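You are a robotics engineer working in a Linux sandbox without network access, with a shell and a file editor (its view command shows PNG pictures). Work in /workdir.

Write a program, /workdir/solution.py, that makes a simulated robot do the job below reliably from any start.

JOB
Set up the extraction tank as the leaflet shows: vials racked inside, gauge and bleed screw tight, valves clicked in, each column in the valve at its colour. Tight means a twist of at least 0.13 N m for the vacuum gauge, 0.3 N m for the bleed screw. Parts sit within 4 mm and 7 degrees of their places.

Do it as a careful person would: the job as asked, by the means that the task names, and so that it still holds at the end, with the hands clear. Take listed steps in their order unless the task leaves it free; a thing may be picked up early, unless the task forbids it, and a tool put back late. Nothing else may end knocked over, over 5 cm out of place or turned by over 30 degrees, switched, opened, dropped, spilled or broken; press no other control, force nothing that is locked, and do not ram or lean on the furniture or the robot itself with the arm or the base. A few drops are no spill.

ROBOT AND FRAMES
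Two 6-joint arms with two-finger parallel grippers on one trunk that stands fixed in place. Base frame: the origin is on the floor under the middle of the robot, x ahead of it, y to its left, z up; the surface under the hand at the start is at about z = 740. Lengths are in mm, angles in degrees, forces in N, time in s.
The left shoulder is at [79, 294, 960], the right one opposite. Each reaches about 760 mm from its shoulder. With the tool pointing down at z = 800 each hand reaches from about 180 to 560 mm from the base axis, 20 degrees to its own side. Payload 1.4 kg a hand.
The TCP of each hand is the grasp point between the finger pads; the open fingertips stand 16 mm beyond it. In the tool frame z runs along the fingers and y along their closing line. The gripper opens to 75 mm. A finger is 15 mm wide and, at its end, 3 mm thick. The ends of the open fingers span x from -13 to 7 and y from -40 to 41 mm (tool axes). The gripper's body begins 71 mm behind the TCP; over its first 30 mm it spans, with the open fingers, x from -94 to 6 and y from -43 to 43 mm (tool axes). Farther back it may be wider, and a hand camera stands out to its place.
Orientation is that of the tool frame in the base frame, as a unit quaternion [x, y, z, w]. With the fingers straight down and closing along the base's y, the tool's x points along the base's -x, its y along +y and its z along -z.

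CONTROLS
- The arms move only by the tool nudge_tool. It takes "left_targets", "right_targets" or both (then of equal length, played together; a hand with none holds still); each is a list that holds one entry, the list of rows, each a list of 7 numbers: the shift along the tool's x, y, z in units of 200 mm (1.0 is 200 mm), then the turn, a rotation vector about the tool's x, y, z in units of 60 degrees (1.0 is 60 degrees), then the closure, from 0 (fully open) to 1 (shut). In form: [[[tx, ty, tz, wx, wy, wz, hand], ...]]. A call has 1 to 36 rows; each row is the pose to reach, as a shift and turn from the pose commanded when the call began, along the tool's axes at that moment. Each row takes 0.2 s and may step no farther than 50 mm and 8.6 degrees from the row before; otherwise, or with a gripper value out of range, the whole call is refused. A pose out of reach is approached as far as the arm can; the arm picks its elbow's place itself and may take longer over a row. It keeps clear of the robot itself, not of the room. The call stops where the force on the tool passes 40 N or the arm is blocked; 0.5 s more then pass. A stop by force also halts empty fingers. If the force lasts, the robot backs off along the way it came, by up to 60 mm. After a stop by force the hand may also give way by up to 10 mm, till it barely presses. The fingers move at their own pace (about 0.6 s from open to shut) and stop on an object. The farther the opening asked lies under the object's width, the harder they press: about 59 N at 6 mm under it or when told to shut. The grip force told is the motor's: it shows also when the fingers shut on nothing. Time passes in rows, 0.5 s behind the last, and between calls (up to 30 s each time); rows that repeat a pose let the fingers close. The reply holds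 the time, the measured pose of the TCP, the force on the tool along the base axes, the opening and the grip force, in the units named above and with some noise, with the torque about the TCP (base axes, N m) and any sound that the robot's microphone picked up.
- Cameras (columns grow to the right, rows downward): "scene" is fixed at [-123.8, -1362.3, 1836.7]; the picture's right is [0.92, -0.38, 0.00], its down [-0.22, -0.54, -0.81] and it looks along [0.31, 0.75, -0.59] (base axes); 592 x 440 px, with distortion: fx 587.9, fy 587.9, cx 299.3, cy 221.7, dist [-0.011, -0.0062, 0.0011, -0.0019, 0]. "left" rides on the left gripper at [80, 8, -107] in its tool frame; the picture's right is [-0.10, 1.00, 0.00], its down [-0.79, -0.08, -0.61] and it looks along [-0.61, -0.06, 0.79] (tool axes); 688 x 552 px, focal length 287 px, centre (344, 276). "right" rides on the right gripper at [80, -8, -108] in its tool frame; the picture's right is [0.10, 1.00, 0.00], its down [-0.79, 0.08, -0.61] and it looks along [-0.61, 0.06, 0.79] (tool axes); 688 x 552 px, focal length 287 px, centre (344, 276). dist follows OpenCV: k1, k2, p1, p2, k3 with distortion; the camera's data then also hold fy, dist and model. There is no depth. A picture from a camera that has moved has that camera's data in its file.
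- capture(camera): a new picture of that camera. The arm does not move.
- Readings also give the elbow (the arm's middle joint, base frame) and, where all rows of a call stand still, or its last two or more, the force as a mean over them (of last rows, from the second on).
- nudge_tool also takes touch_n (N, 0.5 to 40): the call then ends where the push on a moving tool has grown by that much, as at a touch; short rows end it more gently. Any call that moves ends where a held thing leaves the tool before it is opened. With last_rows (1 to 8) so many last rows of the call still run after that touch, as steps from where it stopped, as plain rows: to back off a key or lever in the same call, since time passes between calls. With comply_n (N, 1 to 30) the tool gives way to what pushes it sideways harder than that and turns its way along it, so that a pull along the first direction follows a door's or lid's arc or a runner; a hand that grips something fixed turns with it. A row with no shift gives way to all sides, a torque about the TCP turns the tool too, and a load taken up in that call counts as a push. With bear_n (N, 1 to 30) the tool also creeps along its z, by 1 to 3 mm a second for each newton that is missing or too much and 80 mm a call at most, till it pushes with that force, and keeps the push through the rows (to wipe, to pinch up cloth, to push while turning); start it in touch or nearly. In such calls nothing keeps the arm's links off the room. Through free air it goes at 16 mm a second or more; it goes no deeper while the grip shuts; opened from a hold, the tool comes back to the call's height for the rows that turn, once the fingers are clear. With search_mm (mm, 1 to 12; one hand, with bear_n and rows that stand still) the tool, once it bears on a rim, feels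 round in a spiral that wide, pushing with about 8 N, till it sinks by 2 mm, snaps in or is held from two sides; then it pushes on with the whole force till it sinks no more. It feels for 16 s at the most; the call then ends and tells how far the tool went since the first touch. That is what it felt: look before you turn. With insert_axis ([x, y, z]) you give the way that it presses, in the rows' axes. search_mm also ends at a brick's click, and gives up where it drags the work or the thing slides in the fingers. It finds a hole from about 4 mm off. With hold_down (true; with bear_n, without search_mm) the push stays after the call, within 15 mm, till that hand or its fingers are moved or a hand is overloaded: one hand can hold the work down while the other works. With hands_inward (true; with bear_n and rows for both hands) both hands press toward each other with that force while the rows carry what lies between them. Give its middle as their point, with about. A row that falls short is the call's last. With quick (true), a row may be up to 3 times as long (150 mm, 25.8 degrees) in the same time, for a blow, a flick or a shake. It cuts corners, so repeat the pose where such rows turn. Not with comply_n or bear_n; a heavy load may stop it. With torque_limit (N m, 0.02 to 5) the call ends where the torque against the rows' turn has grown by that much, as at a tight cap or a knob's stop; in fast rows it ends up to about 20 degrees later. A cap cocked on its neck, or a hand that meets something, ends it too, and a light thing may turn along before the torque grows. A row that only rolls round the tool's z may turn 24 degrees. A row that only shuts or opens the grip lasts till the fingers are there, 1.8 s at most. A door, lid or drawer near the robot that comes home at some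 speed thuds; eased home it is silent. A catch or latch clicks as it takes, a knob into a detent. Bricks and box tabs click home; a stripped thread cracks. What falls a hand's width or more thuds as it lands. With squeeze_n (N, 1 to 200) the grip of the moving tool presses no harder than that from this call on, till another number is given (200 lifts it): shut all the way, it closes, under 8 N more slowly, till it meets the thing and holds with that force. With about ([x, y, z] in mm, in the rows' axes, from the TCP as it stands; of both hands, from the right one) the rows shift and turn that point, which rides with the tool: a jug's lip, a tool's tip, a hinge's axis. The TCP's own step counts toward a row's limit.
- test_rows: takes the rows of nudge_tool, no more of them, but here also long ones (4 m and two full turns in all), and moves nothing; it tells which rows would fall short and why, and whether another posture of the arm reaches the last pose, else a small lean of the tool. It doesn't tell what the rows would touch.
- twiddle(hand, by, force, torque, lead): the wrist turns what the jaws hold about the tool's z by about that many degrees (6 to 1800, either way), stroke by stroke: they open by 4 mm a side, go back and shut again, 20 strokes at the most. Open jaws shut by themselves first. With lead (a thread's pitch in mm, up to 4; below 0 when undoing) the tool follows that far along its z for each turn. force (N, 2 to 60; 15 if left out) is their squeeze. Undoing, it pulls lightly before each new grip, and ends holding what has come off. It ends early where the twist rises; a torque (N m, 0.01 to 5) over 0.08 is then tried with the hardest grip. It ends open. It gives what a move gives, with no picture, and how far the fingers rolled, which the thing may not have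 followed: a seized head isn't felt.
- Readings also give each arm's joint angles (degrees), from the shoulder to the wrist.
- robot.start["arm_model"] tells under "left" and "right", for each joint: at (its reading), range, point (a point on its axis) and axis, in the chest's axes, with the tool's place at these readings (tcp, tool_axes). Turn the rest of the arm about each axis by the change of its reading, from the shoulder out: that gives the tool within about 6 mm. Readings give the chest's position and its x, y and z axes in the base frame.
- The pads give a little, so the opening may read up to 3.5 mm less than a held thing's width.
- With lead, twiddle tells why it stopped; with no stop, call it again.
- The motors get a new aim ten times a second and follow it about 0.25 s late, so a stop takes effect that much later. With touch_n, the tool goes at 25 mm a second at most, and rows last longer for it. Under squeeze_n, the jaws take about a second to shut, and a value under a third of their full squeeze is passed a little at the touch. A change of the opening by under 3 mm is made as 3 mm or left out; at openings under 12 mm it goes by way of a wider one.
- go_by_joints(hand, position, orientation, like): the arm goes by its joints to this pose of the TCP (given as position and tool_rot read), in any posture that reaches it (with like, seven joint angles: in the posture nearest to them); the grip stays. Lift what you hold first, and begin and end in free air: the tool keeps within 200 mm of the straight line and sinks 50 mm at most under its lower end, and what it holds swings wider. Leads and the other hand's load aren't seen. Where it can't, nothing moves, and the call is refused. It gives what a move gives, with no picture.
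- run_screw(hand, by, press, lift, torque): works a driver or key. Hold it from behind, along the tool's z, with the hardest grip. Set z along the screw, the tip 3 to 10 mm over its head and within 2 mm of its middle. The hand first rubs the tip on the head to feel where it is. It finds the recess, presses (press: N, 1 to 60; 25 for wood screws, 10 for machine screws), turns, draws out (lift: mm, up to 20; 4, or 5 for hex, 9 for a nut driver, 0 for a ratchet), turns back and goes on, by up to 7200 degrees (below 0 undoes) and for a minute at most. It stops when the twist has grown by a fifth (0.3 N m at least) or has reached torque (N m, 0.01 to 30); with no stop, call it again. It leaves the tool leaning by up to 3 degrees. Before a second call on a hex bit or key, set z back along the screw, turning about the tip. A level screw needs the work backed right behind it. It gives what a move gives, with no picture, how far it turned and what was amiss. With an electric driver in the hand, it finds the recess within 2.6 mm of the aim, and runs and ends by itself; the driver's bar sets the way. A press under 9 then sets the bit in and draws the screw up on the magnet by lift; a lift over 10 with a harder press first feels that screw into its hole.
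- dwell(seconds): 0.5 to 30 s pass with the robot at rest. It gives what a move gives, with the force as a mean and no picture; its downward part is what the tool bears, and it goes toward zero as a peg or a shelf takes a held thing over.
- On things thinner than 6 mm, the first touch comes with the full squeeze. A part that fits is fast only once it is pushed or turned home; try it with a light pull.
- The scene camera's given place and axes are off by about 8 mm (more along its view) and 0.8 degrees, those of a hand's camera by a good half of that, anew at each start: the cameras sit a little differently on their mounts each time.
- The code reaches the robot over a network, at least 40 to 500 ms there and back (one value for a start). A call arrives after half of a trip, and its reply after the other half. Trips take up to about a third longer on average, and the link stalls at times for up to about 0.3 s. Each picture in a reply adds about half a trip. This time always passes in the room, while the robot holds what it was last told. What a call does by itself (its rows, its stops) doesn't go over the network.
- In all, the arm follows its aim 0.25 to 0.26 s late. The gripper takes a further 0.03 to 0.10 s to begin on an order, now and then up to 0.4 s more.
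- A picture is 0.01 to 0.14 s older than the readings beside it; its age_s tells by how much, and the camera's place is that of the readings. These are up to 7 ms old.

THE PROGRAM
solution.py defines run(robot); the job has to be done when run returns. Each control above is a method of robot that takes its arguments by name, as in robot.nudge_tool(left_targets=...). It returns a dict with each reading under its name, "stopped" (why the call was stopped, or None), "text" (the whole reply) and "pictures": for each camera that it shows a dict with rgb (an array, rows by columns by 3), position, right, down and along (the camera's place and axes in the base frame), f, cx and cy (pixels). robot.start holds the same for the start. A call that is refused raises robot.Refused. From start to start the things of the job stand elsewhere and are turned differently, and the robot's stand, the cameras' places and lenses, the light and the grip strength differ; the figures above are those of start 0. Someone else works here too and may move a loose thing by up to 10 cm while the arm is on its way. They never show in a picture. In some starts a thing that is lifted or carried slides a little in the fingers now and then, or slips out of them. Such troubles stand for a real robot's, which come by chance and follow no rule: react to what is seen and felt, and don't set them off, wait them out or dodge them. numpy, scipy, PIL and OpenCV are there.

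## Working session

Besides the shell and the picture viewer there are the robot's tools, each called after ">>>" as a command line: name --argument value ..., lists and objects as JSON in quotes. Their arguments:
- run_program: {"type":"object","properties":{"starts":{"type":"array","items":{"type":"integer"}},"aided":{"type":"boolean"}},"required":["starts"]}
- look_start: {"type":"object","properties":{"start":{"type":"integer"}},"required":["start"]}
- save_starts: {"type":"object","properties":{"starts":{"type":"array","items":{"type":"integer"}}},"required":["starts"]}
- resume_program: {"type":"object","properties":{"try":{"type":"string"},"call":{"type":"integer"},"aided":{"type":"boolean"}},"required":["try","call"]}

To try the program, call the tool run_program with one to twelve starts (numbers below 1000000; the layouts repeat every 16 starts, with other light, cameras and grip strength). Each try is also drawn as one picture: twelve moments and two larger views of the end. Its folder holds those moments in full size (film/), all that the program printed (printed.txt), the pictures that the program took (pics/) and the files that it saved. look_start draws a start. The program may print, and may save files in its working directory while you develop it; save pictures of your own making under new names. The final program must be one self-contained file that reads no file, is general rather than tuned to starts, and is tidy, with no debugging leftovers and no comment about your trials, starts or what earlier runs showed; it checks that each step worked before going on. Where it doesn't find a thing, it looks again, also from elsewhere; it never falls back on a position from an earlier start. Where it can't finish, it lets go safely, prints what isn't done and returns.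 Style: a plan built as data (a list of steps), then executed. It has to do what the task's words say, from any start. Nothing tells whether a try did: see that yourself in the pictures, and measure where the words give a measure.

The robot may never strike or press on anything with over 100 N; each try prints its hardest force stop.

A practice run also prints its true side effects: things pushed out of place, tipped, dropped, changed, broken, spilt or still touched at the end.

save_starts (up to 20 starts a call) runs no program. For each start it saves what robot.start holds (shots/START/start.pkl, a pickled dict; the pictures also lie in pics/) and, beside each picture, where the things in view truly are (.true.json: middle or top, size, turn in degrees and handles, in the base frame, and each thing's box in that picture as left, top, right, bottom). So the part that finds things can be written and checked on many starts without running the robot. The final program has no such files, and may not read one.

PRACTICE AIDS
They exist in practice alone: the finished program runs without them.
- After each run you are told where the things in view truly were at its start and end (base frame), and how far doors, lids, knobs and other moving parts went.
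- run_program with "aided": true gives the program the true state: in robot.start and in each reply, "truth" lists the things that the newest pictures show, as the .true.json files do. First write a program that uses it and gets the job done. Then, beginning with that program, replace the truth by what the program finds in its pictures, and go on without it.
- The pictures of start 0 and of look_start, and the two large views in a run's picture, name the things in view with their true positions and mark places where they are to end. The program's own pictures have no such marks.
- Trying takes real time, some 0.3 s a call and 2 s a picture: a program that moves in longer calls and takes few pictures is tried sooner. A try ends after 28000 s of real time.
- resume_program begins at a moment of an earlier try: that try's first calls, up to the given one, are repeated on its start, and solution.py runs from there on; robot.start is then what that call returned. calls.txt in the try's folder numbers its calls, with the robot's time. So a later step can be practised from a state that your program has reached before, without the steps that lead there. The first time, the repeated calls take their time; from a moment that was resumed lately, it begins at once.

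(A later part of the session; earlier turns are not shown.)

```bash
cd /workdir; head -70 runs/018_start79/log.txt | cut -c1-260; ls runs/018_start79 runs/018_start79/film | head -40
```

```text
   0     0 STEP finding the parts
  26    49 lost []
  26    49 STEP drawing the tank within reach
  31    91   bench at 276 True
  31    91  plan rack [360.1 -69.  774.3] axis [0. 0. 1.] right a0 w28 [ 0.  0. 48.] cost 0.4   0.0s
  33    94   look r rac0.05
  33    94   relocate rack
  39   108   not shown rack [360.1 -68.9 774.3] [0.07, 0.04, 0.07]
  39   108   not shown rack [360.1 -68.9 774.3] [0.07, 0.04, 0.07]
  45   125   found rack [ 346.2 -125.9  774.6]
  45   125   RELOCATED rack [360.1 -69.  774.3] -> [ 346.2 -125.9  774.6] axis [0. 0. 1.]  None
  45   125   MOVED rack
  45   125  NOT PUT rack [ 54.1 -56.9  -0. ] lean 0.2
  45   125  plan rack [ 346.2 -125.9  774.6] axis [0. 0. 1.] right a0 w28 [ 0.  0. 48.] cost 0.4   0.0s
  47   127   look r 
  49   131   straddle (346 -126 794 y87 p-0) err [-0.1 -0.3 -0.6] open 42
  50   132   grasp 27.6/28.0 58N
  52   134   look r rac0.89 shift [0.3 0.1 0.7] 0.5deg
  53   136   carry (292 -127 816 y-270 p-0) open 27.6 [ 0.7 -0.4 22.1] lean 0.1
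  55   139    lower [-1.3 -0.8  5.2] -> [-0.3  0.5 -0.4] F [0.1 0.3 1.3]
  58   144      <nudge_tool>  heard: thud
  59   144   look r rac0.06
  59   144   relocate rack
  65   158   not shown rack [ 291.6 -125.4  774.6] [0.08, 0.07, 0.06]
  65   158   not shown rack [ 291.6 -125.4  774.6] [0.08, 0.07, 0.06]
  65   158   COMB rack
 116   298 PRINT Trying again, since the rack is nowhere to be seen.
 116   298   relocate rack
 123   326   COMB rack
 174   465 PRINT Trouble with drawing the tank within reach: the rack is nowhere to be seen.
 174   465   relocate rack
 181   492   COMB rack
 239   660   not shown rack [ 612.4 -573.7  774.6] [0.36, 0.25, 0.2]
 239   660   not shown rack [ 612.4 -573.7  774.6] []
 239   660   PHANTOM rack [ 612.4 -573.7  774.6]
 239   660 PRINT Trouble with drawing the tank within reach: the rack is nowhere to be seen.
 239   660  plan lid [496.5 -93.2 758.8] axis [0. 0. 1.] right a0 w30 [ 2.  0. 25.] cost 0.5   0.0s
 241   680   look r val0.44
 243   683   straddle (496 -92 772 y-265 p-0) err [-0.2 -0.5  0.3] open 44
 244   685   grasp 29.8/30.2 57N
 246   686   look r lid0.96 val0.33 shift [0.6 0.  0. ] 0.2deg
 247   690   carry (300 -90 794 y90 p1) open 29.8 [-0.4  2.8 25.2] lean 0.8
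 249   693    lower [-1.7 -1.9  2.3] -> [-1.6 -1.6  1.4] F [-0.5 -0.5  4.7]
 252   697      <nudge_tool>  heard: thud, thud
 253   697   look r lid0.02
 253   697   relocate lid
 259   711   not shown lid [299.5 -94.8 758.5] [0.09, 0.07, 0.04]
 259   711   not shown lid [299.5 -94.8 758.5] [0.09, 0.07, 0.04]
 259   711   COMB lid
 286   801 Traceback (most recent call last):
  File "solution.py", line 2969, in execute
    if not perform(job,*step):
           ~~~~~~~^^^^^^^^^^^
  File "solution.py", line 2846, in perform
    action(job, *arguments)
    ~~~~~~^^^^^^^^^^^^^^^^^
  File "solution.py", line 2739, in draw_tank
    self.hands.move(thing, Seat(None, goal, 8))
    ~~~~~~~~~~~~~~~^^^^^^^^^^^^^^^^^^^^^^^^^^^^
  File "solution.py", line 2437, in move
    return (self.click if clicking else self.transfer)(hand, thing, grip, seat)
           ~~~~~~~~~~~~~~~~~~~~~~~~~~~~~~~~~~~~~~~~~~~^^^^^^^^^^^^^^^^^^^^^^^^^
  File "solution.py", line 2911, in g
    r=f(self,*a,**k)
  File "solution.py", line 2379, in transfer
    self.confirm(hand, thing)
    ~~~~~~~~~~~~^^^^^^^^^^^^^
  File "solution.py", line 2139, in confirm
    self.eyes.relocate(thing, hand)
    ~~~~~~~~~~~~~~~~~~^^^^^^^^^^^^^
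runs/018_start79:
calls.pkl
calls.txt
film
film.png
log.txt
looks.pkl
pics
printed.txt
solution.py
states.pkl
survey.pkl

runs/018_start79/film:
00_0s.png
01_28s.png
02_81s.png
03_108s.png
04_140s.png
05_178s.png
06_224s.png
07_314s.png
08_399s.png
09_506s.png
10_631s.png
11_801s.png
```

```bash
cd /workdir; cat src/h_hands.py
```

```text
# ---------------------------------------------------------------- picking and placing

PATIENCE = 4000                                   # seconds after which no further move is begun
FULL_SQUEEZE = 200
SQUEEZE = {"vial": 30, **dict.fromkeys(COLOURS, 30)}
PUSHES = (12, 18, 24, 30, 36)
# Where to try a seat, ahead of its middle and beside it, one try after the other.
PROBES = [(0, 0), (0, 0), (0, 0), (1, 0), (-1, 0), (0, 1), (0, -1)]
NUDGES = [(0, 0, 0), (1.5, 0, 0), (-1.5, 1.5, 0), (-1.5, -1.5, 0), (1.5, -1.5, 0)]      # to free a thing that binds in a hole
STEADY = 6.5                                      # a valve that rests no higher than this over its seat stands by itself

# torque is what to tighten to, with room to spare; drag is what shows that the thread has taken.
Thread = namedtuple("Thread", "torque squeeze drag")
THREADS = {"gauge": Thread(0.25, 30, 0.0), "screw": Thread(0.45, FULL_SQUEEZE, 0.11)}
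LEAD = 1.5                                        # mm a turn


def downward(newtons):
    return np.array([0, 0, -newtons, 0, 0, 0.0])


def turned(T, centre, degrees):
    """A frame turned about the upright through a point."""
    return twisted(T, np.r_[0, 0, 0, np.radians(degrees) * UP], centre)


def is_seated(thing, seat):
    return not thing.lost and thing.parent is seat.host and is_in(thing, seat)


class Hands:
    """Takes hold of things and puts them down, looking before and after."""

    def __init__(self, body, belief, arms, eyes):
        self.body, self.belief, self.arms, self.eyes = body, belief, arms, eyes

    def hover(self, hand, T, rise, opening=None):
        """Goes over a frame, drawn in toward the shoulder as far as the reach demands."""
        inward = unit((hand.chain.points[0] - T[:3, 3]) * [1, 1, 0])
        for back in range(0, 80, 4):
            q = hand.solve(shifted(T, rise * UP + back * inward))
            if q is not None:
                return self.arms.travel(hand, q, opening)
        raise Trouble("the %s hand can't reach that far" % hand.name)

    def confirm(self, hand, thing):
        """Looks whether a thing is where it is believed to be, and finds it if it isn't."""
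        before = thing.middle()
        if self.eyes.look(hand, thing).get(thing, 1) > 0.45:
            return norm(thing.middle() - before) < 7
        back = hand.q
        self.eyes.relocate(thing, hand)
        if norm(thing.middle() - before) > 4:
            return False
        self.arms.park(self.belief.other(hand))
        self.arms.travel(hand, back)
        return True

    def stance(self, hand, thing, grip, seat=None, near=None):
        """The best way to stand at a thing or at its seat; a little tighter than planned will do."""
        T, rise = (thing.pose(), lift_of(thing)) if seat is None else (seat_frame(seat), seat.depth + HOVER)
        room = Room(self.belief, hand, [thing], alone=True)
        for tight, higher in ((0, rise), (-3.5, rise - 8)):
            stance = Stances(room, thing, T, higher, seat is None, tight).best(grip, near)
            if stance.frame is not None:
                return stance
        raise Trouble("there is no room for the hand at the %s" % thing.name)

    def straddle(self, hand, thing, grip):
        """Brings the open fingers round a thing; gives their stance, or None if it has been moved."""
        self.arms.park(self.belief.other(hand))
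        stance = self.stance(hand, thing, grip)
        over = apply(thing.pose(), thing.shape.extremes)[:, 2].max() + 30 - stance.frame[2, 3]
        self.hover(hand, stance.frame, over + 16, stance.opening)
        if not self.confirm(hand, thing):
            return None
        stance = self.stance(hand, thing, grip, near=hand.q)
        if gap(hand.pose(), stance.frame)[1] > 20:
            self.hover(hand, stance.frame, over + 16)
        hand.drive.closure = 1 - stance.opening / FULL_OPENING
        above, side = shifted(stance.frame, (over - 6) * UP), stance.frame[:3, 1]
        slack = (stance.opening - grip.width) / 2
        for attempt in range(4):
            self.arms.follow(hand, self.arms.straight(hand, above))
            if abs((hand.pose() - above)[:3, 3] @ side) < 0.3 * slack + 0.3 * attempt and gap(hand.pose(), above)[0] < 6:
                break
            self.arms.rise(hand, 14)
        for attempt in range(5):
            self.arms.follow(hand, self.arms.straight(hand, stance.frame, 8), slop=6)
            stopped = self.body.stop
            error = (hand.pose() - stance.frame)[:3, 3]
            if (abs(error @ side) < 0.4 * slack + 1 + 0.5 * attempt and abs(error @ cross(UP, side)) < 2.2 + 0.6 * attempt
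                    and -3.5 - 0.5 * attempt < error[2] < 2 + 0.5 * attempt):
                return stance
            self.arms.follow(hand, self.arms.straight(hand, above))
            if stopped or attempt and error[2] > 6:
                break
        raise Trouble("the fingers don't get round the %s" % thing.name)

    def shut(self, hand, thing, grip, squeeze):
        self.arms.open(hand, 0, squeeze_n=squeeze)
        if self.body.stop:
            self.arms.open(hand, 0)
        return grip.width - 5 < hand.opening < grip.width + 5.5

    def grasp(self, hand, thing, grip):
        """Takes hold of a thing; gives the hand's stance, or None if the thing has been moved."""
        stance = self.straddle(hand, thing, grip)
        if stance is None:
            return None
        if not self.shut(hand, thing, grip, SQUEEZE.get(thing.kind, FULL_SQUEEZE)):
            self.let_go(hand, stance.opening, 50)
            self.eyes.relocate(thing, hand)
            raise Trouble("the fingers have missed the %s" % thing.name)
        # The pads centre the thing and turn it square to them, unless they have caught a long one by its edges.
        nominal = inverse(grip.frame)
        seen = min((inverse(hand.pose()) @ T for T in alike(thing, thing.pose())), key=lambda T: gap(T, nominal)[1])
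        slide = (apply(seen, apply(grip.frame, PADS)) - PADS) * [1, 0, 1]
        askew = thing.big and hand.opening > grip.width + 0.6
        local = twisted(nominal, np.r_[slide, turn_of(seen[:3, :3] @ nominal[:3, :3].T) * [askew, 1, askew]], np.array(PADS, float))
        hand.source = Seat(None, thing.pose(), 8)
        doubt = grip_doubt(0.8, 2) + (spread(1, 4) if askew else spread(0.2, 0.5))
        self.belief.put(thing, hand.pose() @ local, doubt, hand, apply(hand.pose(), PADS))
        hand.held, hand.gripped = thing, hand.opening
        return stance

    def let_go(self, hand, opening, rise):
        """Eases off, opens and lifts the hand."""
        self.arms.relax(hand)
        self.arms.open(hand, opening)
        self.arms.rise(hand, rise)

    def release(self, hand, seat, opening):
        thing, T = hand.held, seat_frame(seat)
        top = max(apply(place, thing.shape.extremes)[:, 2].max() for place in (T, thing.pose()))
        if seat.host is None:
            thing.sunk_to = 0.0
            T = shifted(T, (thing.middle() - apply(T, thing.shape.centre)) * [1, 1, 0])
            self.belief.put(thing, T, resting_doubt(thing, 2.5))
        else:
            thing.sunk_to = T[2, 3] + seat.depth
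            above = max(offset_from(thing, seat)[1], 0) * (seat.depth < 15)       # in a deep hole it slides to the bottom
            self.belief.put(thing, thing.pose() if thing.big else shifted(T, above * UP), seated_doubt(thing, 1.5), seat.host)
        hand.held = None
        self.let_go(hand, opening, top + 36 - hand.pose()[2, 3])

    def carry(self, hand, seat):
        """Brings what a hand holds over a seat; gives the thing's frame to be within it, and the opening to let go with."""
        thing = hand.held
        for _ in range(3):
            stance = self.stance(hand, thing, Grip(inverse(thing.local), hand.opening, 0), seat)
            final = inverse(seat_frame(seat)) @ stance.frame @ thing.local
            rim = -np.inf if seat.host is None else apply(seat.host.root().pose(), seat.host.root().shape.extremes)[:, 2].max()
            self.hover(hand, stance.frame, max(seat.depth, rim - seat_frame(seat)[2, 3] - 3) + HOVER)
            if seat.host is None or self.confirm(hand, seat.host):
                return final, stance.opening
        raise Trouble("the %s doesn't stay in its place" % seat.host.name)

    def aim_at(self, hand, seat, final, height):
        """The tool's frame at which what it holds is at a height over a seat."""
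        return shifted(seat_frame(seat) @ final @ inverse(hand.held.local), height * UP)

    def height(self, hand, seat):
        return offset_from(hand.held, seat)[1]

    def lower(self, hand, mm):
        """Goes straight down from where the hand is, till it lags; the soft joints give way to what it meets."""
        start = hand.pose()
        for down in np.linspace(0, mm, int(abs(mm) / 12.5) + 2)[1:]:
            self.arms.follow(hand, self.arms.straight(hand, shifted(start, -down * UP), 4), slop=0)
            self.arms.check_hold(hand)
            if (start - hand.pose())[2, 3] < down - 6:
                return

    def sink(self, hand, seat, final):
        """Guides a held thing down a deep seat, a little at a time, till it is near the bottom or held up.

        A long thing is kept to its place by sight; a round one finds its own way, since it binds if it is pushed sideways."""
        big, nudge = hand.held.big, (0, 0, 0)
        nudges = iter(() if big else NUDGES)
        while (height := self.height(hand, seat)) > 14:
            step = min(20 if big else 11, height - 7)
            goal = self.aim_at(hand, seat, final, height - step) if big else shifted(hand.pose(), nudge - step * UP)
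            self.arms.follow(hand, self.arms.straight(hand, goal, 6), slop=0)
            nudge = next(nudges, None) if self.height(hand, seat) > height - 0.35 * step else (0, 0, 0)
            if nudge is None:
                return
        self.lower(hand, self.height(hand, seat) + 3)

    def bear(self, hand, start, end):
        """Changes the force that a hand bears down with; says whether the arm has stood it."""
        ramp = np.r_[np.linspace(start, end, int(abs(end - start) / 4) + 2)[1:], end]
        return self.arms.follow(hand, [hand.q] * len(ramp), [downward(force) for force in ramp], slop=0)

    def press(self, hand, pushes, strain=0.93):
        """Bears down on a held thing, ever harder, till it is heard to snap in; then eases off."""
        snaps, last = self.body.snaps, 0.0
        for newtons in np.unique(np.minimum(pushes, strain * hand.chain.strength(hand.q))):
            last = newtons * self.bear(hand, last, newtons)
            if not last or self.body.snaps > snaps:
                break
        self.bear(hand, last, 0)
        self.arms.check_hold(hand)

    def peck(self, hand, seat, final):
        """Lines a held thing up just over a seat's mouth and lowers it with a light push."""
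        for attempt in range(5):
            mouth = self.aim_at(hand, seat, final, seat.depth + 4)
            high = shifted(mouth, 9 * UP)
            self.arms.follow(hand, self.arms.straight(hand, high) + self.arms.straight(hand, mouth, 4, high), slop=5)
            if offset_from(hand.held, seat)[0] < 0.7 + 0.2 * attempt + 0.8 * hand.held.big:
                break
        self.lower(hand, self.height(hand, seat) - max(seat.depth - 15, seat.slack - 7))
        if seat.depth > 15 and hand.held.big:
            self.eyes.look(hand)
        for _ in range(3):
            beside, above, _ = offset_from(hand.held, seat)
            if seat.depth > 15 and above < seat.depth - 8 and beside < 4 + 3 * hand.held.big:
                self.sink(hand, seat, final)
            above = self.height(hand, seat)
            if above > seat.slack - 3:
                self.press(hand, [5])
            if not 8 < self.height(hand, seat) < above - 4:
                break
        if seat.lock == "snap" and self.height(hand, seat) < seat.slack + 1:
            self.press(hand, PUSHES[:1])
            if self.height(hand, seat) > STEADY - 0.4:
                self.press(hand, [16], 1.35)

    def has_entered(self, hand, seat, snaps, attempt):
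        """Whether a held thing is far enough in its seat, by feel and by sight; it is made fast there if the grip allows."""
        thing, height = hand.held, self.height(hand, seat)
        enough = np.clip(seat.slack - 1.5 + 0.7 * attempt, seat.depth - 10, seat.depth - 2.8)
        if seat.lock == "snap":
            enough = STEADY + 0.2 * max(attempt, 1)
        if self.body.snaps == snaps and (height < seat.slack + 2 if seat.depth < 15 else seat.slack < height < enough):
            self.eyes.look(hand)
        beside, above, lean = offset_from(thing, seat)
        in_line = not thing.big and beside < 7 and above > -5 and lean < 15
        entered = is_in(thing, seat) and seat.lock != "snap" or in_line and above < enough
        if seat.lock == "thread":
            entered = thing.fast = self.catches(hand, seat) if THREADS[thing.kind].drag else entered
        elif seat.lock == "snap":
            if in_line and above < max(enough, seat.slack - 0.6) and self.body.snaps == snaps and tilt_of(hand.pose()) < 32:
                self.press(hand, PUSHES[1:])
            thing.fast = self.body.snaps > snaps
        return entered or thing.fast

    def withdraw(self, hand, host, lift):
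        """Lifts a held thing out of a host, if it has one; says whether it is out. A host that comes along is set down again."""
        self.arms.rise(hand, lift)
        self.arms.check_hold(hand)
        if host is None or hand.held.big or not self.eyes.has_come_along(hand, host):
            return True
        self.lower(hand, lift + 2)
        return False

    def insert(self, hand, seat):
        """Puts what a hand holds into a seat and keeps hold of it; gives the opening to let go with."""
        thing, snaps = hand.held, self.body.snaps
        final, opening = self.carry(hand, seat)
        if seat.host is None:
            self.arms.follow(hand, self.arms.straight(hand, self.aim_at(hand, seat, final, 6), 6))
            self.lower(hand, self.height(hand, seat) + 3)
            return opening
        for attempt, (ahead, beside) in enumerate(PROBES):
            if attempt in (2, 5) or attempt == 0 and seat.depth < 15 and not thing.big:
                self.eyes.side_look(hand, apply(seat_frame(seat), seat.depth * UP))
            side = hand.pose()[:3, 1] @ seat.host.pose()[:3, :3] * [1, 1, 0]
            probe = (2.5 if thing.big else 1.3) * (ahead * cross(side, UP) + beside * side)
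            self.peck(hand, seat._replace(frame=shifted(seat.frame, probe)), final)
            if self.has_entered(hand, seat, snaps, attempt):
                return opening
            if not self.withdraw(hand, seat.host, seat.depth + HOVER - self.height(hand, seat)):
                return opening
            if not self.confirm(hand, seat.host) or gap(hand.pose(), self.aim_at(hand, seat, final, 0))[1] > 15:
                final, opening = self.carry(hand, seat)
< truncated lines 279-297 >
...m above that suit some work on a seated thing best."""
        planner, options = Planner(self.belief, thing, -1.0), []
        for (now, then), grip in product(zip(planner.source, planner.at(seat)), grips(thing.kind)):
            if tilt_of(grip.frame) < 46 and np.isfinite(then.best(grip).cost + now.best(grip).cost):
                cost = grip.cost + now.best(grip).cost + 3 * thing.failed.count((now.hand.name, id(grip)))
                options.append((cost - merit(now.hand, now.best(grip)), now.hand, grip))
        if not options:
            raise Trouble("no hand gets at the %s from above" % thing.name)
        return min(options, key=lambda option: option[0])[1:]

    def click(self, hand, thing, grip, seat):
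        """Takes hold of a thing that rests in its seat and presses it home; says whether it was there to be taken."""
        snaps, stance = self.body.snaps, self.grasp(hand, thing, grip)
        if stance is None:
            return False
        closing, axis = hand.pose()[:3, 1], hand.source.frame[:3, 2]
        lean = cross(unit(axis - (axis @ closing) * closing), UP)
        if norm(lean) > np.radians(4.5):
            self.arms.follow(hand, self.arms.straight(hand, twisted(hand.pose(), np.r_[0, 0, 0, 0.8 * lean], thing.pose()[:3, 3]), 4), slop=0)
        self.press(hand, PUSHES + (42,) * (len(thing.failed) > 0))
        self.release(hand, seat, stance.opening)
        thing.fast = self.body.snaps > snaps
        self.confirm(hand, thing)
        if not thing.fast:
            raise Trouble("the %s hasn't clicked in" % thing.name)
        return True

    def choose(self, thing, seat, keep_off, aside):
        """The hand, the grip and the seat of a thing's next transfer; small things that hem it in are moved first."""
        for _ in range(3):
            for tight in (0, -2.5):
                plan = Planner(self.belief, thing, tight).plan(seat, keep_off, aside)
                if plan:
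                    return plan[1:]
            near = [other for other in self.belief.known() if not other.big and other is not thing and other.parent is None]
            for other in sorted(near, key=lambda other: norm(other.middle() - thing.middle()))[:3]:
                plan = Planner(self.belief, other).plan(None, lambda places: np.linalg.norm(places - thing.middle()[:2], axis=1) < 130, True)
                if plan and norm(other.middle() - thing.middle()) < thing.shape.radius + 90:
                    self.transfer(plan[1], other, *plan[2:])
                    break
            else:
                break
        raise Trouble("no hand can bring the %s to its place" % thing.name)

    def move(self, thing, seat, keep_off=nowhere, aside=False):
        """Takes a thing one move nearer to a seat, or with aside to a stop; says whether that has gone as planned."""
        if self.body.clock > PATIENCE:
            raise Trouble("time has run out")
        clicking = not aside and seat.lock == "snap" and is_seated(thing, seat)
        if clicking:
            hand, grip = self.upright_grip(thing, seat, lambda hand, stance: min(hand.chain.strength(hand.solve(stance.frame)), 42) / 4)
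        else:
            hand, grip, seat = self.choose(thing, seat, keep_off, aside)
        try:
            return (self.click if clicking else self.transfer)(hand, thing, grip, seat)
        except Trouble as trouble:
            print("Trying again, since %s." % trouble)
            thing.failed.append((hand.name, id(grip)))
            self.recover()
            return False

    def bring(self, thing, seat):
        """Sees to it that a thing is in a seat."""
        thing.goal = seat
        for _ in range(10):
            self.eyes.review(thing)
            if thing.parent is seat.host and not thing.fast and not is_in(thing, seat):
                self.eyes.relocate(thing)
            if thing.fast or is_seated(thing, seat) and seat.lock != "snap":
                return
            self.move(thing, seat)
        raise Trouble("the %s couldn't be brought to its place" % thing.name)

    def put_aside(self, thing, keep_off, seat):
        """Gets a thing out of a zone, to where it is handy for a seat; says whether that has worked."""
        try:
            for _ in range(3):
                self.eyes.review(thing)
                if not keep_off(thing.middle()[None, :2])[0] or self.move(thing, seat, keep_off, True):
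                    return True
        except Trouble as trouble:
            print("Leaving the %s where it is, since %s." % (thing.name, trouble))
            self.recover()
        return False

    # ------------------------------------------------------------ after a mishap

    def recover(self):
        """Leaves both hands empty, with what they held put down safely."""
        for hand in self.belief.hands.values():
            if hand.held is not None:
                self.arms.relax(hand)
                try:
                    if hand.holds():
                        self.set_down(hand)
                except Trouble as trouble:
                    print("Letting go, since %s." % trouble)
            if hand.held is not None:
                self.abandon(hand)

    def set_down(self, hand):
        """Puts what a hand holds in the handiest free place; a thing that is fast stays where it is."""
        thing, stop = hand.held, hand.source
        if thing.fast:
            return self.release(hand, thing.goal, hand.opening + 14)
        self.arms.rise(hand, 30)
        self.eyes.look(hand)
        if not thing.big:
            planner, grip = Planner(self.belief, thing), Grip(inverse(thing.local), hand.opening, 0)
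            side, best = list(self.belief.hands.values()).index(hand), np.inf
            for extra, seat in planner.stops(nowhere, (90, 75, 105, 60, 120, 40, 20)):
                stances = planner.at(seat)[side]
                if extra + stances.bound(grip) < best and extra + stances.best(grip).cost < best:
                    best, stop = extra + stances.best(grip).cost, seat
        self.release(hand, stop, self.insert(hand, stop))
        self.confirm(hand, thing)

    def abandon(self, hand):
        """Lowers what a hand still holds onto whatever is under it and lets go; the thing has to be found anew."""
        thing, room = hand.held, Room(self.belief, hand, alone=True)
        if hand.holds():
            self.arms.rise(hand, -next((mm for mm in range(0, 300, 3) if room.distance(
                apply(shifted(thing.pose(), -mm * UP), thing.shape.cloud)) < 0), 0))
        hand.held = None
        self.belief.lose(thing)
        self.let_go(hand, min(hand.gripped + 16, FULL_OPENING), 40)

    # ------------------------------------------------------------ screwing

    def sweep(self, hand, thing, T, opening):
        """The widest range of turns about an upright thing that a hand has from a frame, as its two ends in degrees."""
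        room, ends = Room(self.belief, hand, [thing], alone=True), [0, 0]
        for k, step in enumerate((-5, 5)):
            while abs(ends[k]) < 220 and ends[1] - ends[0] < 300:
                S = turned(T, thing.middle(), ends[k] + step)
                q = hand.solve(S)
                if q is None or hand.leeway(q) < 5 or min(room.clearance(S, opening), room.arm_room(q, opening)) < 1:
                    break
                ends[k] += step
        return ends

    def swing(self, hand, T, centre, start, end, newtons=0.0, pace=7.0, **options):
        """Turns a hand from one angle to another about the upright through a point; says whether it got there."""
        path = [hand.solve(turned(T, centre, angle)) for angle in np.linspace(start, end, int(abs(end - start) / pace) + 2)[1:]]
        if any(q is None for q in path):
            raise Trouble("the %s hand can't turn that far" % hand.name)
        return self.arms.follow(hand, path, [downward(newtons)] * len(path), slop=0 if newtons else 5, **options)

    def catches(self, hand, seat):
        """Whether the thread of a held thing has taken: a little turn then meets some drag."""
        thing, T, drags = hand.held, hand.pose(), []
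        beside, above, _ = offset_from(thing, seat)
        if beside > 5 or above > seat.slack + 2:
            return False
        centre = thing.middle()
        angles = np.linspace(0, max(self.sweep(hand, thing, T, hand.opening)[0], -48), 5)
        for start, end in zip(angles, angles[1:]):
            self.swing(hand, T, centre, start, end, 5, 4)
            drags.append(hand.drive.torque[2])
        self.arms.check_hold(hand)
        return angles[-1] > -20 or np.mean(drags[1:]) > THREADS[thing.kind].drag

    def screw_down(self, thing, seat, torque):
        """Turns a thing stroke by stroke, till two strokes in a row have run up against a torque."""
        def merit(hand, stance):
            low, high = self.sweep(hand, thing, *stance[1:])
            return min(high - low, 220) / 50 - 10 * (high - low < 40) - abs(tilt_of(stance.frame) - 15) / 10

        hand, grip = self.upright_grip(thing, seat, merit)
        stance = self.straddle(hand, thing, grip)
        if stance is None:
            raise Trouble("the %s doesn't stay in its place" % thing.name)
        centre, height = thing.middle(), np.clip(offset_from(thing, seat)[1], 0, seat.slack)
        low, high = self.sweep(hand, thing, shifted(stance.frame, -height * UP), stance.opening)
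        angle = turns = stops = 0
        try:
            while stops < 2 and turns < seat.slack / LEAD + 2:
                T = shifted(stance.frame, -min(LEAD * turns + 1, height + 1) * UP)
                start = min(high, angle + 70) if stops else high
                self.swing(hand, T, centre, angle, start)
                if not self.shut(hand, thing, grip, THREADS[thing.kind].squeeze):
                    raise Trouble("the fingers have missed the %s" % thing.name)
                self.bear(hand, 0, 8)
                free = self.swing(hand, T, centre, start, low, 8, 3 if stops else 7, torque_limit=torque)
                stops = 0 if free and hand.drive.torque[2] < torque else stops + 1
                halfway = (low + start) / 2
                angle = halfway + np.degrees(angle_about(UP, turned(T, centre, halfway)[:3, 1], hand.pose()[:3, 1]))
                turns += max(start - angle, 20) / 360
                self.arms.relax(hand)
                self.arms.open(hand, stance.opening)
        finally:
            self.let_go(hand, stance.opening, 45)
            thing.local = shifted(thing.local, -min(LEAD * turns, height) * UP)
            self.belief.loosen(thing, spread([0.3, 0.3, 3], 0.3), thing.middle())
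        return hand

    def tighten(self, thing, seat):
        """Screws a thing tight, and looks whether it has come all the way down."""
        for share in (1, 1.2, 1.4):
            self.eyes.relocate(thing, self.screw_down(thing, seat, share * THREADS[thing.kind].torque))
            if thing.parent is not seat.host:
                break
            if offset_from(thing, seat)[1] < 2.2:
                return
        raise Trouble("the %s doesn't get tight" % thing.name)

    # ------------------------------------------------------------ the bench and the tank

    def feels_bench(self, hand, x, y):
        """Whether the shut fingers meet the bench at a place."""
        self.arms.park(self.belief.other(hand))
        room = Room(self.belief, hand)
        for yaw in (0, -45, 45, -90, 90):
            T = tool([x, y, BENCH], yaw * hand.side, 5) @ frame([0, 0, -16])
            under, *over = [hand.solve(shifted(T, z * UP)) for z in (-15, 20, 70)]
            if all(q is not None and room.passage(q, 0) > 6 for q in over) and under is not None and hand.trunk_room(under, 20) > 22:
                self.arms.travel(hand, over[1], 0)
                self.arms.follow(hand, self.arms.straight(hand, shifted(T, 10 * UP)))
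                done = self.arms.follow(hand, self.arms.straight(hand, shifted(T, -14 * UP), 4), slop=0)
                met = (done or bool(self.body.stop)) and abs(hand.pose()[2, 3] - T[2, 3]) < 6
                self.arms.rise(hand, 70)
                return met
        return False

    def wall_grip(self, hand, T, pitch):
        """The tool's frame that pinches the end wall on a hand's side, for a frame of the tank."""
        left = T[:3, 0] * np.sign(T[1, 0])
        return tool(T[:3, 3] + hand.side * 126.5 * left + 83 * UP, heading(left) - 90, pitch) @ frame([8, 0, -7])

    def draw(self, tank, goal):
        """Slides the tank over the bench with both hands."""
        hands, pitches = list(self.belief.hands.values()), {}
        for hand in hands:
            for pitch in range(15, 70, 5):
                postures = [hand.solve(shifted(self.wall_grip(hand, T, pitch), z * UP)) for T in (tank.pose(), goal) for z in (0, 45)]
                if all(q is not None and hand.leeway(q) > 5 for q in postures):
                    pitches.setdefault(hand, pitch)
            if hand not in pitches:
                raise Trouble("the tank is out of reach")
        for hand in hands:
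            self.arms.park(hand)
        for hand in hands:
            self.hover(hand, self.wall_grip(hand, tank.pose(), pitches[hand]), 45, 26)
            if not self.confirm(hand, tank):
                return
        for hand in hands:
            for z in (26, 0):
                self.arms.follow(hand, self.arms.straight(hand, shifted(self.wall_grip(hand, tank.pose(), pitches[hand]), z * UP), 8))
        for hand in hands:
            self.arms.open(hand, 0, squeeze_n=FULL_SQUEEZE)
        pull = 7.0
        for _ in range(4 * all(2 < hand.opening < 11 for hand in hands)):
            start, before = tank.pose(), [hand.pose() for hand in hands]
            if norm((goal - start)[:2, 3]) < 5:
                break
            shares = np.linspace(0, 1, int(gap(start, goal)[0] / 5) + 3)[1:]
            paths = {hand.name: [hand.solve(blend(start, goal, s) @ inverse(start) @ T) for s in shares] for hand, T in zip(hands, before)}
            if any(q is None for path in paths.values() for q in path):
                break
            wrench = np.r_[pull * unit((goal - start)[:3, 3]), 0, 0, 0]
            self.body.follow(paths, {name: [wrench] * len(shares) for name in paths}, slop=0)
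            self.arms.sync()
            (a, b), (c, d) = [apply(T, PADS) for T in before], [apply(hand.pose(), PADS) for hand in hands]
            moved = np.r_[(c + d - a - b) / 2 * [1, 1, 0], angle_about(UP, b - a, d - c) * UP]
            tank.local = twisted(tank.local, moved, (a + b) / 2)
            self.belief.loosen(tank, resting_doubt(tank, 2.5), tank.middle())
            pull += 1.5
        self.body.follow({hand.name: [hand.q] * 2 for hand in hands}, slop=0)
        for hand in hands:
            self.arms.open(hand, 26)
        for hand in hands:
            self.arms.rise(hand, 45)
        for hand in hands:
            self.confirm(hand, tank)
```

View /workdir/runs/018_start79/film.png

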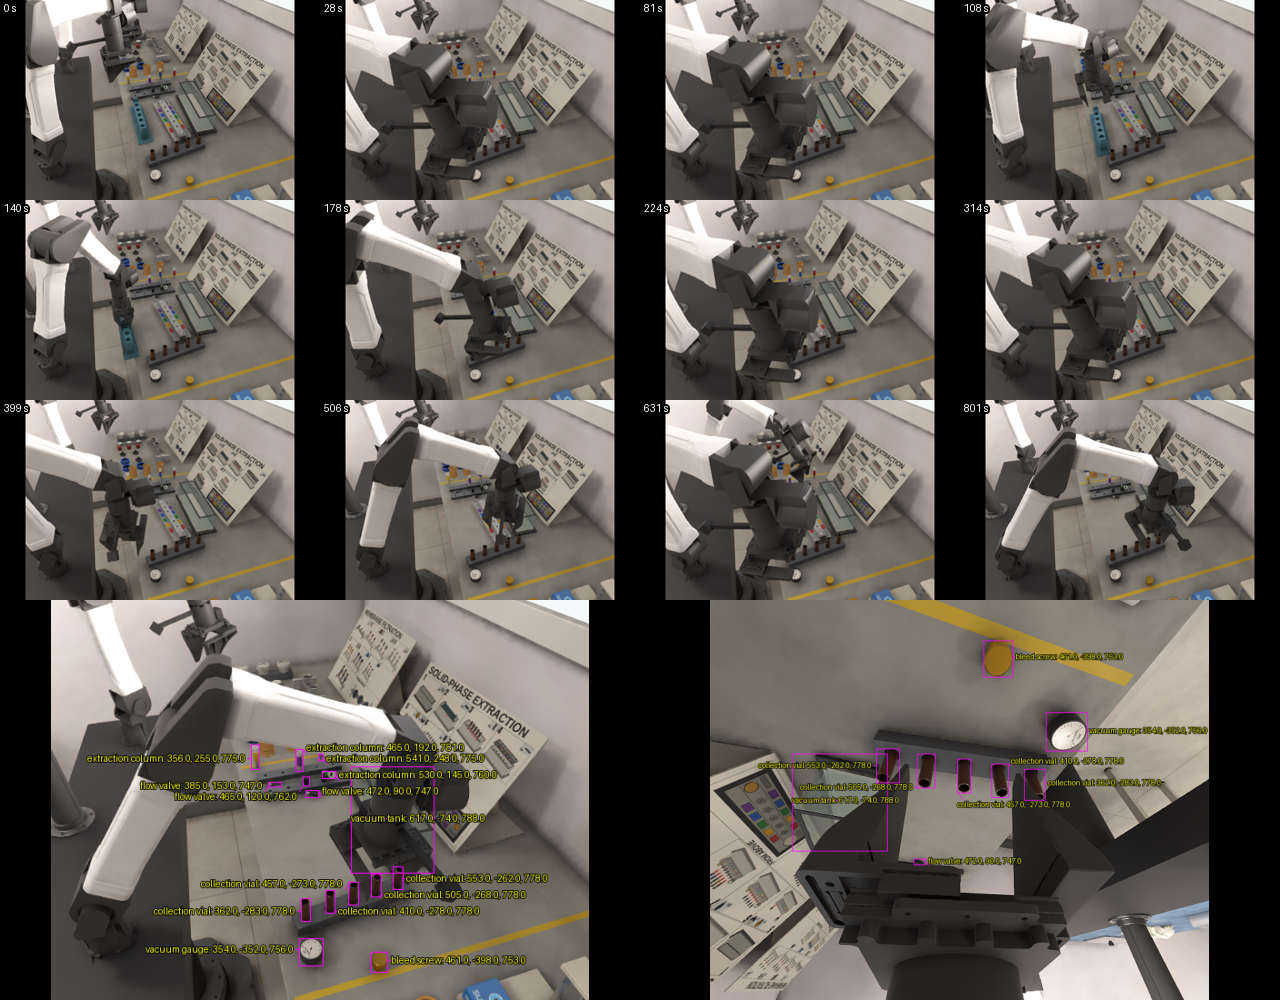

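```bash
cd /workdir; sed -n 26,60p runs/018_start79/calls.txt | cut -c1-220; cat dev/calls.py; cd dev; python calls.py 018_start79 26 34 2>&1 | cut -c1-220 | head -40
```

```text
26 48.9 s capture
27 80.8 s nudge_tool
28 85.3 s nudge_tool
29 87.1 s nudge_tool
30 89.0 s nudge_tool
31 91.3 s nudge_tool
32 94.3 s nudge_tool
33 94.5 s capture
34 100.2 s nudge_tool
35 100.4 s capture
36 103.7 s nudge_tool
37 103.9 s capture
38 107.6 s nudge_tool
39 107.8 s capture
40 116.8 s nudge_tool
41 117.0 s capture
42 120.7 s nudge_tool
43 120.9 s capture
44 124.7 s nudge_tool
45 124.9 s capture
46 127.4 s nudge_tool
47 127.6 s capture
48 129.2 s nudge_tool
49 130.9 s nudge_tool
50 132.5 s nudge_tool
51 134.2 s nudge_tool
52 134.4 s capture
53 136.3 s nudge_tool
54 137.6 s nudge_tool
55 139.0 s nudge_tool
56 140.1 s nudge_tool
57 141.7 s nudge_tool
58 143.6 s nudge_tool
59 143.8 s capture
60 150.0 s nudge_tool
"""calls.py run a b: told poses, lags and forces of some calls"""
from rep import *
np.set_printoptions(precision=1,suppress=True,linewidth=190)
run,a,b=sys.argv[1],int(sys.argv[2]),int(sys.argv[3])
start,calls=pickle.load(open(f'runs/{run}/calls.pkl','rb'))
for i in range(a,b):
    n,k,r=calls[i][:3]
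    if n=='capture' or isinstance(r,str): print(i+1,n); continue
    for h in('left','right'):
        if h+'_targets' in k:
            rows=np.array(k[h+'_targets'][0]); print(i+1,h[0],len(rows),'d',rows[-1,:3]*200,'p',np.array(r[h+'_position']),'q',np.array(r[h+'_joint angles'])[JOINTS],'F',np.array(r[h+'_contact_force']),'o',r[h+'_opening'],r['stopped'] or '')
Traceback (most recent call last):
  File "/workdir/dev/calls.py", line 5, in <module>
    start,calls=pickle.load(open(f'runs/{run}/calls.pkl','rb'))
                            ~~~~^^^^^^^^^^^^^^^^^^^^^^^^^^^^^^
FileNotFoundError: [Errno 2] No such file or directory: 'runs/018_start79/calls.pkl'
```

```bash
cd /workdir; export OPENBLAS_NUM_THREADS=1; python dev/calls.py 018_start79 26 32 2>&1 | cut -c1-220 | head -40; python dev/calls.py 018_start79 52 58 | cut -c1-220; for d in runs/018_start*; do echo $d $(grep "bench at" $d/log.txt | awk '{print $5,$6}' | tr '\n' ' '); done
```

```text
27 l 24 d [ 114.9  443.2 -142.7] p [267.7 439.3 996.4] q [-33.3  -3.  102.9  71.6  89.6  -4.3] F [-0.4  0.   0.6] o 75.0 
28 r 19 d [245.5 292.3 150.4] p [263.9 -70.1 823.7] q [ 46.6  23.3 113.2  40.1  88.5   6.7] F [0.7 0.1 0.7] o 0.0 
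29 r 5 d [-1.  -7.3 56.7] p [268.8 -70.5 765.6] q [ 46.9  31.5 116.8  27.8  90.1   6.2] F [ 1.3  0.6 -0.8] o 0.0 
30 r 6 d [ 0.7 -0.1 22.6] p [276.7 -64.1 757.4] q [ 46.5  32.8 116.8  24.4  89.9   6.4] F [-4.3 -0.8 11.4] o 0.0 
31 r 8 d [-24.    0.7 -97. ] p [279.4 -65.  829.3] q [ 46.1  22.8 112.1  38.7  90.    5.9] F [-0.2  0.9 -2.2] o 0.0 
32 r 10 d [-49.1 -55.9 -12.7] p [355.2 -74.9 857.5] q [ 41.9  34.1  88.5  58.5  90.  -42.7] F [-3.6 -2.1 -0.4] o 42.2 
53 r 4 d [ 2.5 59.7 16.9] p [ 285.8 -130.4  817.8] q [ 43.   21.  119.   41.1  89.9 -42.5] F [ 2.9  1.3 -2.4] o 27.6 
54 r 3 d [ 3.4  4.1 24.6] p [ 283.5 -130.8  800.3] q [ 43.2  23.3 120.6  37.5  90.  -42.5] F [ 0.6 -0.7 -0.9] o 27.6 
55 r 3 d [-0.1  0.1  8.5] p [ 284.6 -129.7  794.8] q [ 43.3  24.2 120.8  36.2  90.1 -42.4] F [0.1 0.3 1.3] o 27.6 
56 r 2 d [-1.3 -0.8 -2.9] p [ 284.5 -129.8  794.9] q [ 43.3  24.2 120.8  36.3  90.1 -42.4] F [-0.7 -0.6  0.2] o 27.6 
57 r 3 d [0. 0. 0.] p [ 284.5 -129.8  794.8] q [ 43.3  24.2 120.8  36.3  90.  -42.4] F [0.  0.7 0.9] o 41.6 
58 r 6 d [ -0.2  -6.5 -64.3] p [ 287.7 -131.   850. ] q [ 42.6  16.9 115.9  47.9  90.  -42.9] F [-0.4 -0.1 -1.4] o 41.6 
runs/018_start64
runs/018_start65 276 False 292 True
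runs/018_start66
runs/018_start68
runs/018_start69 276 False 292 False 280 False
runs/018_start70
runs/018_start73
runs/018_start74
runs/018_start75 276 False 292 True
runs/018_start79 276 True
runs/018_start83
runs/018_start87 276 False 280 False
```

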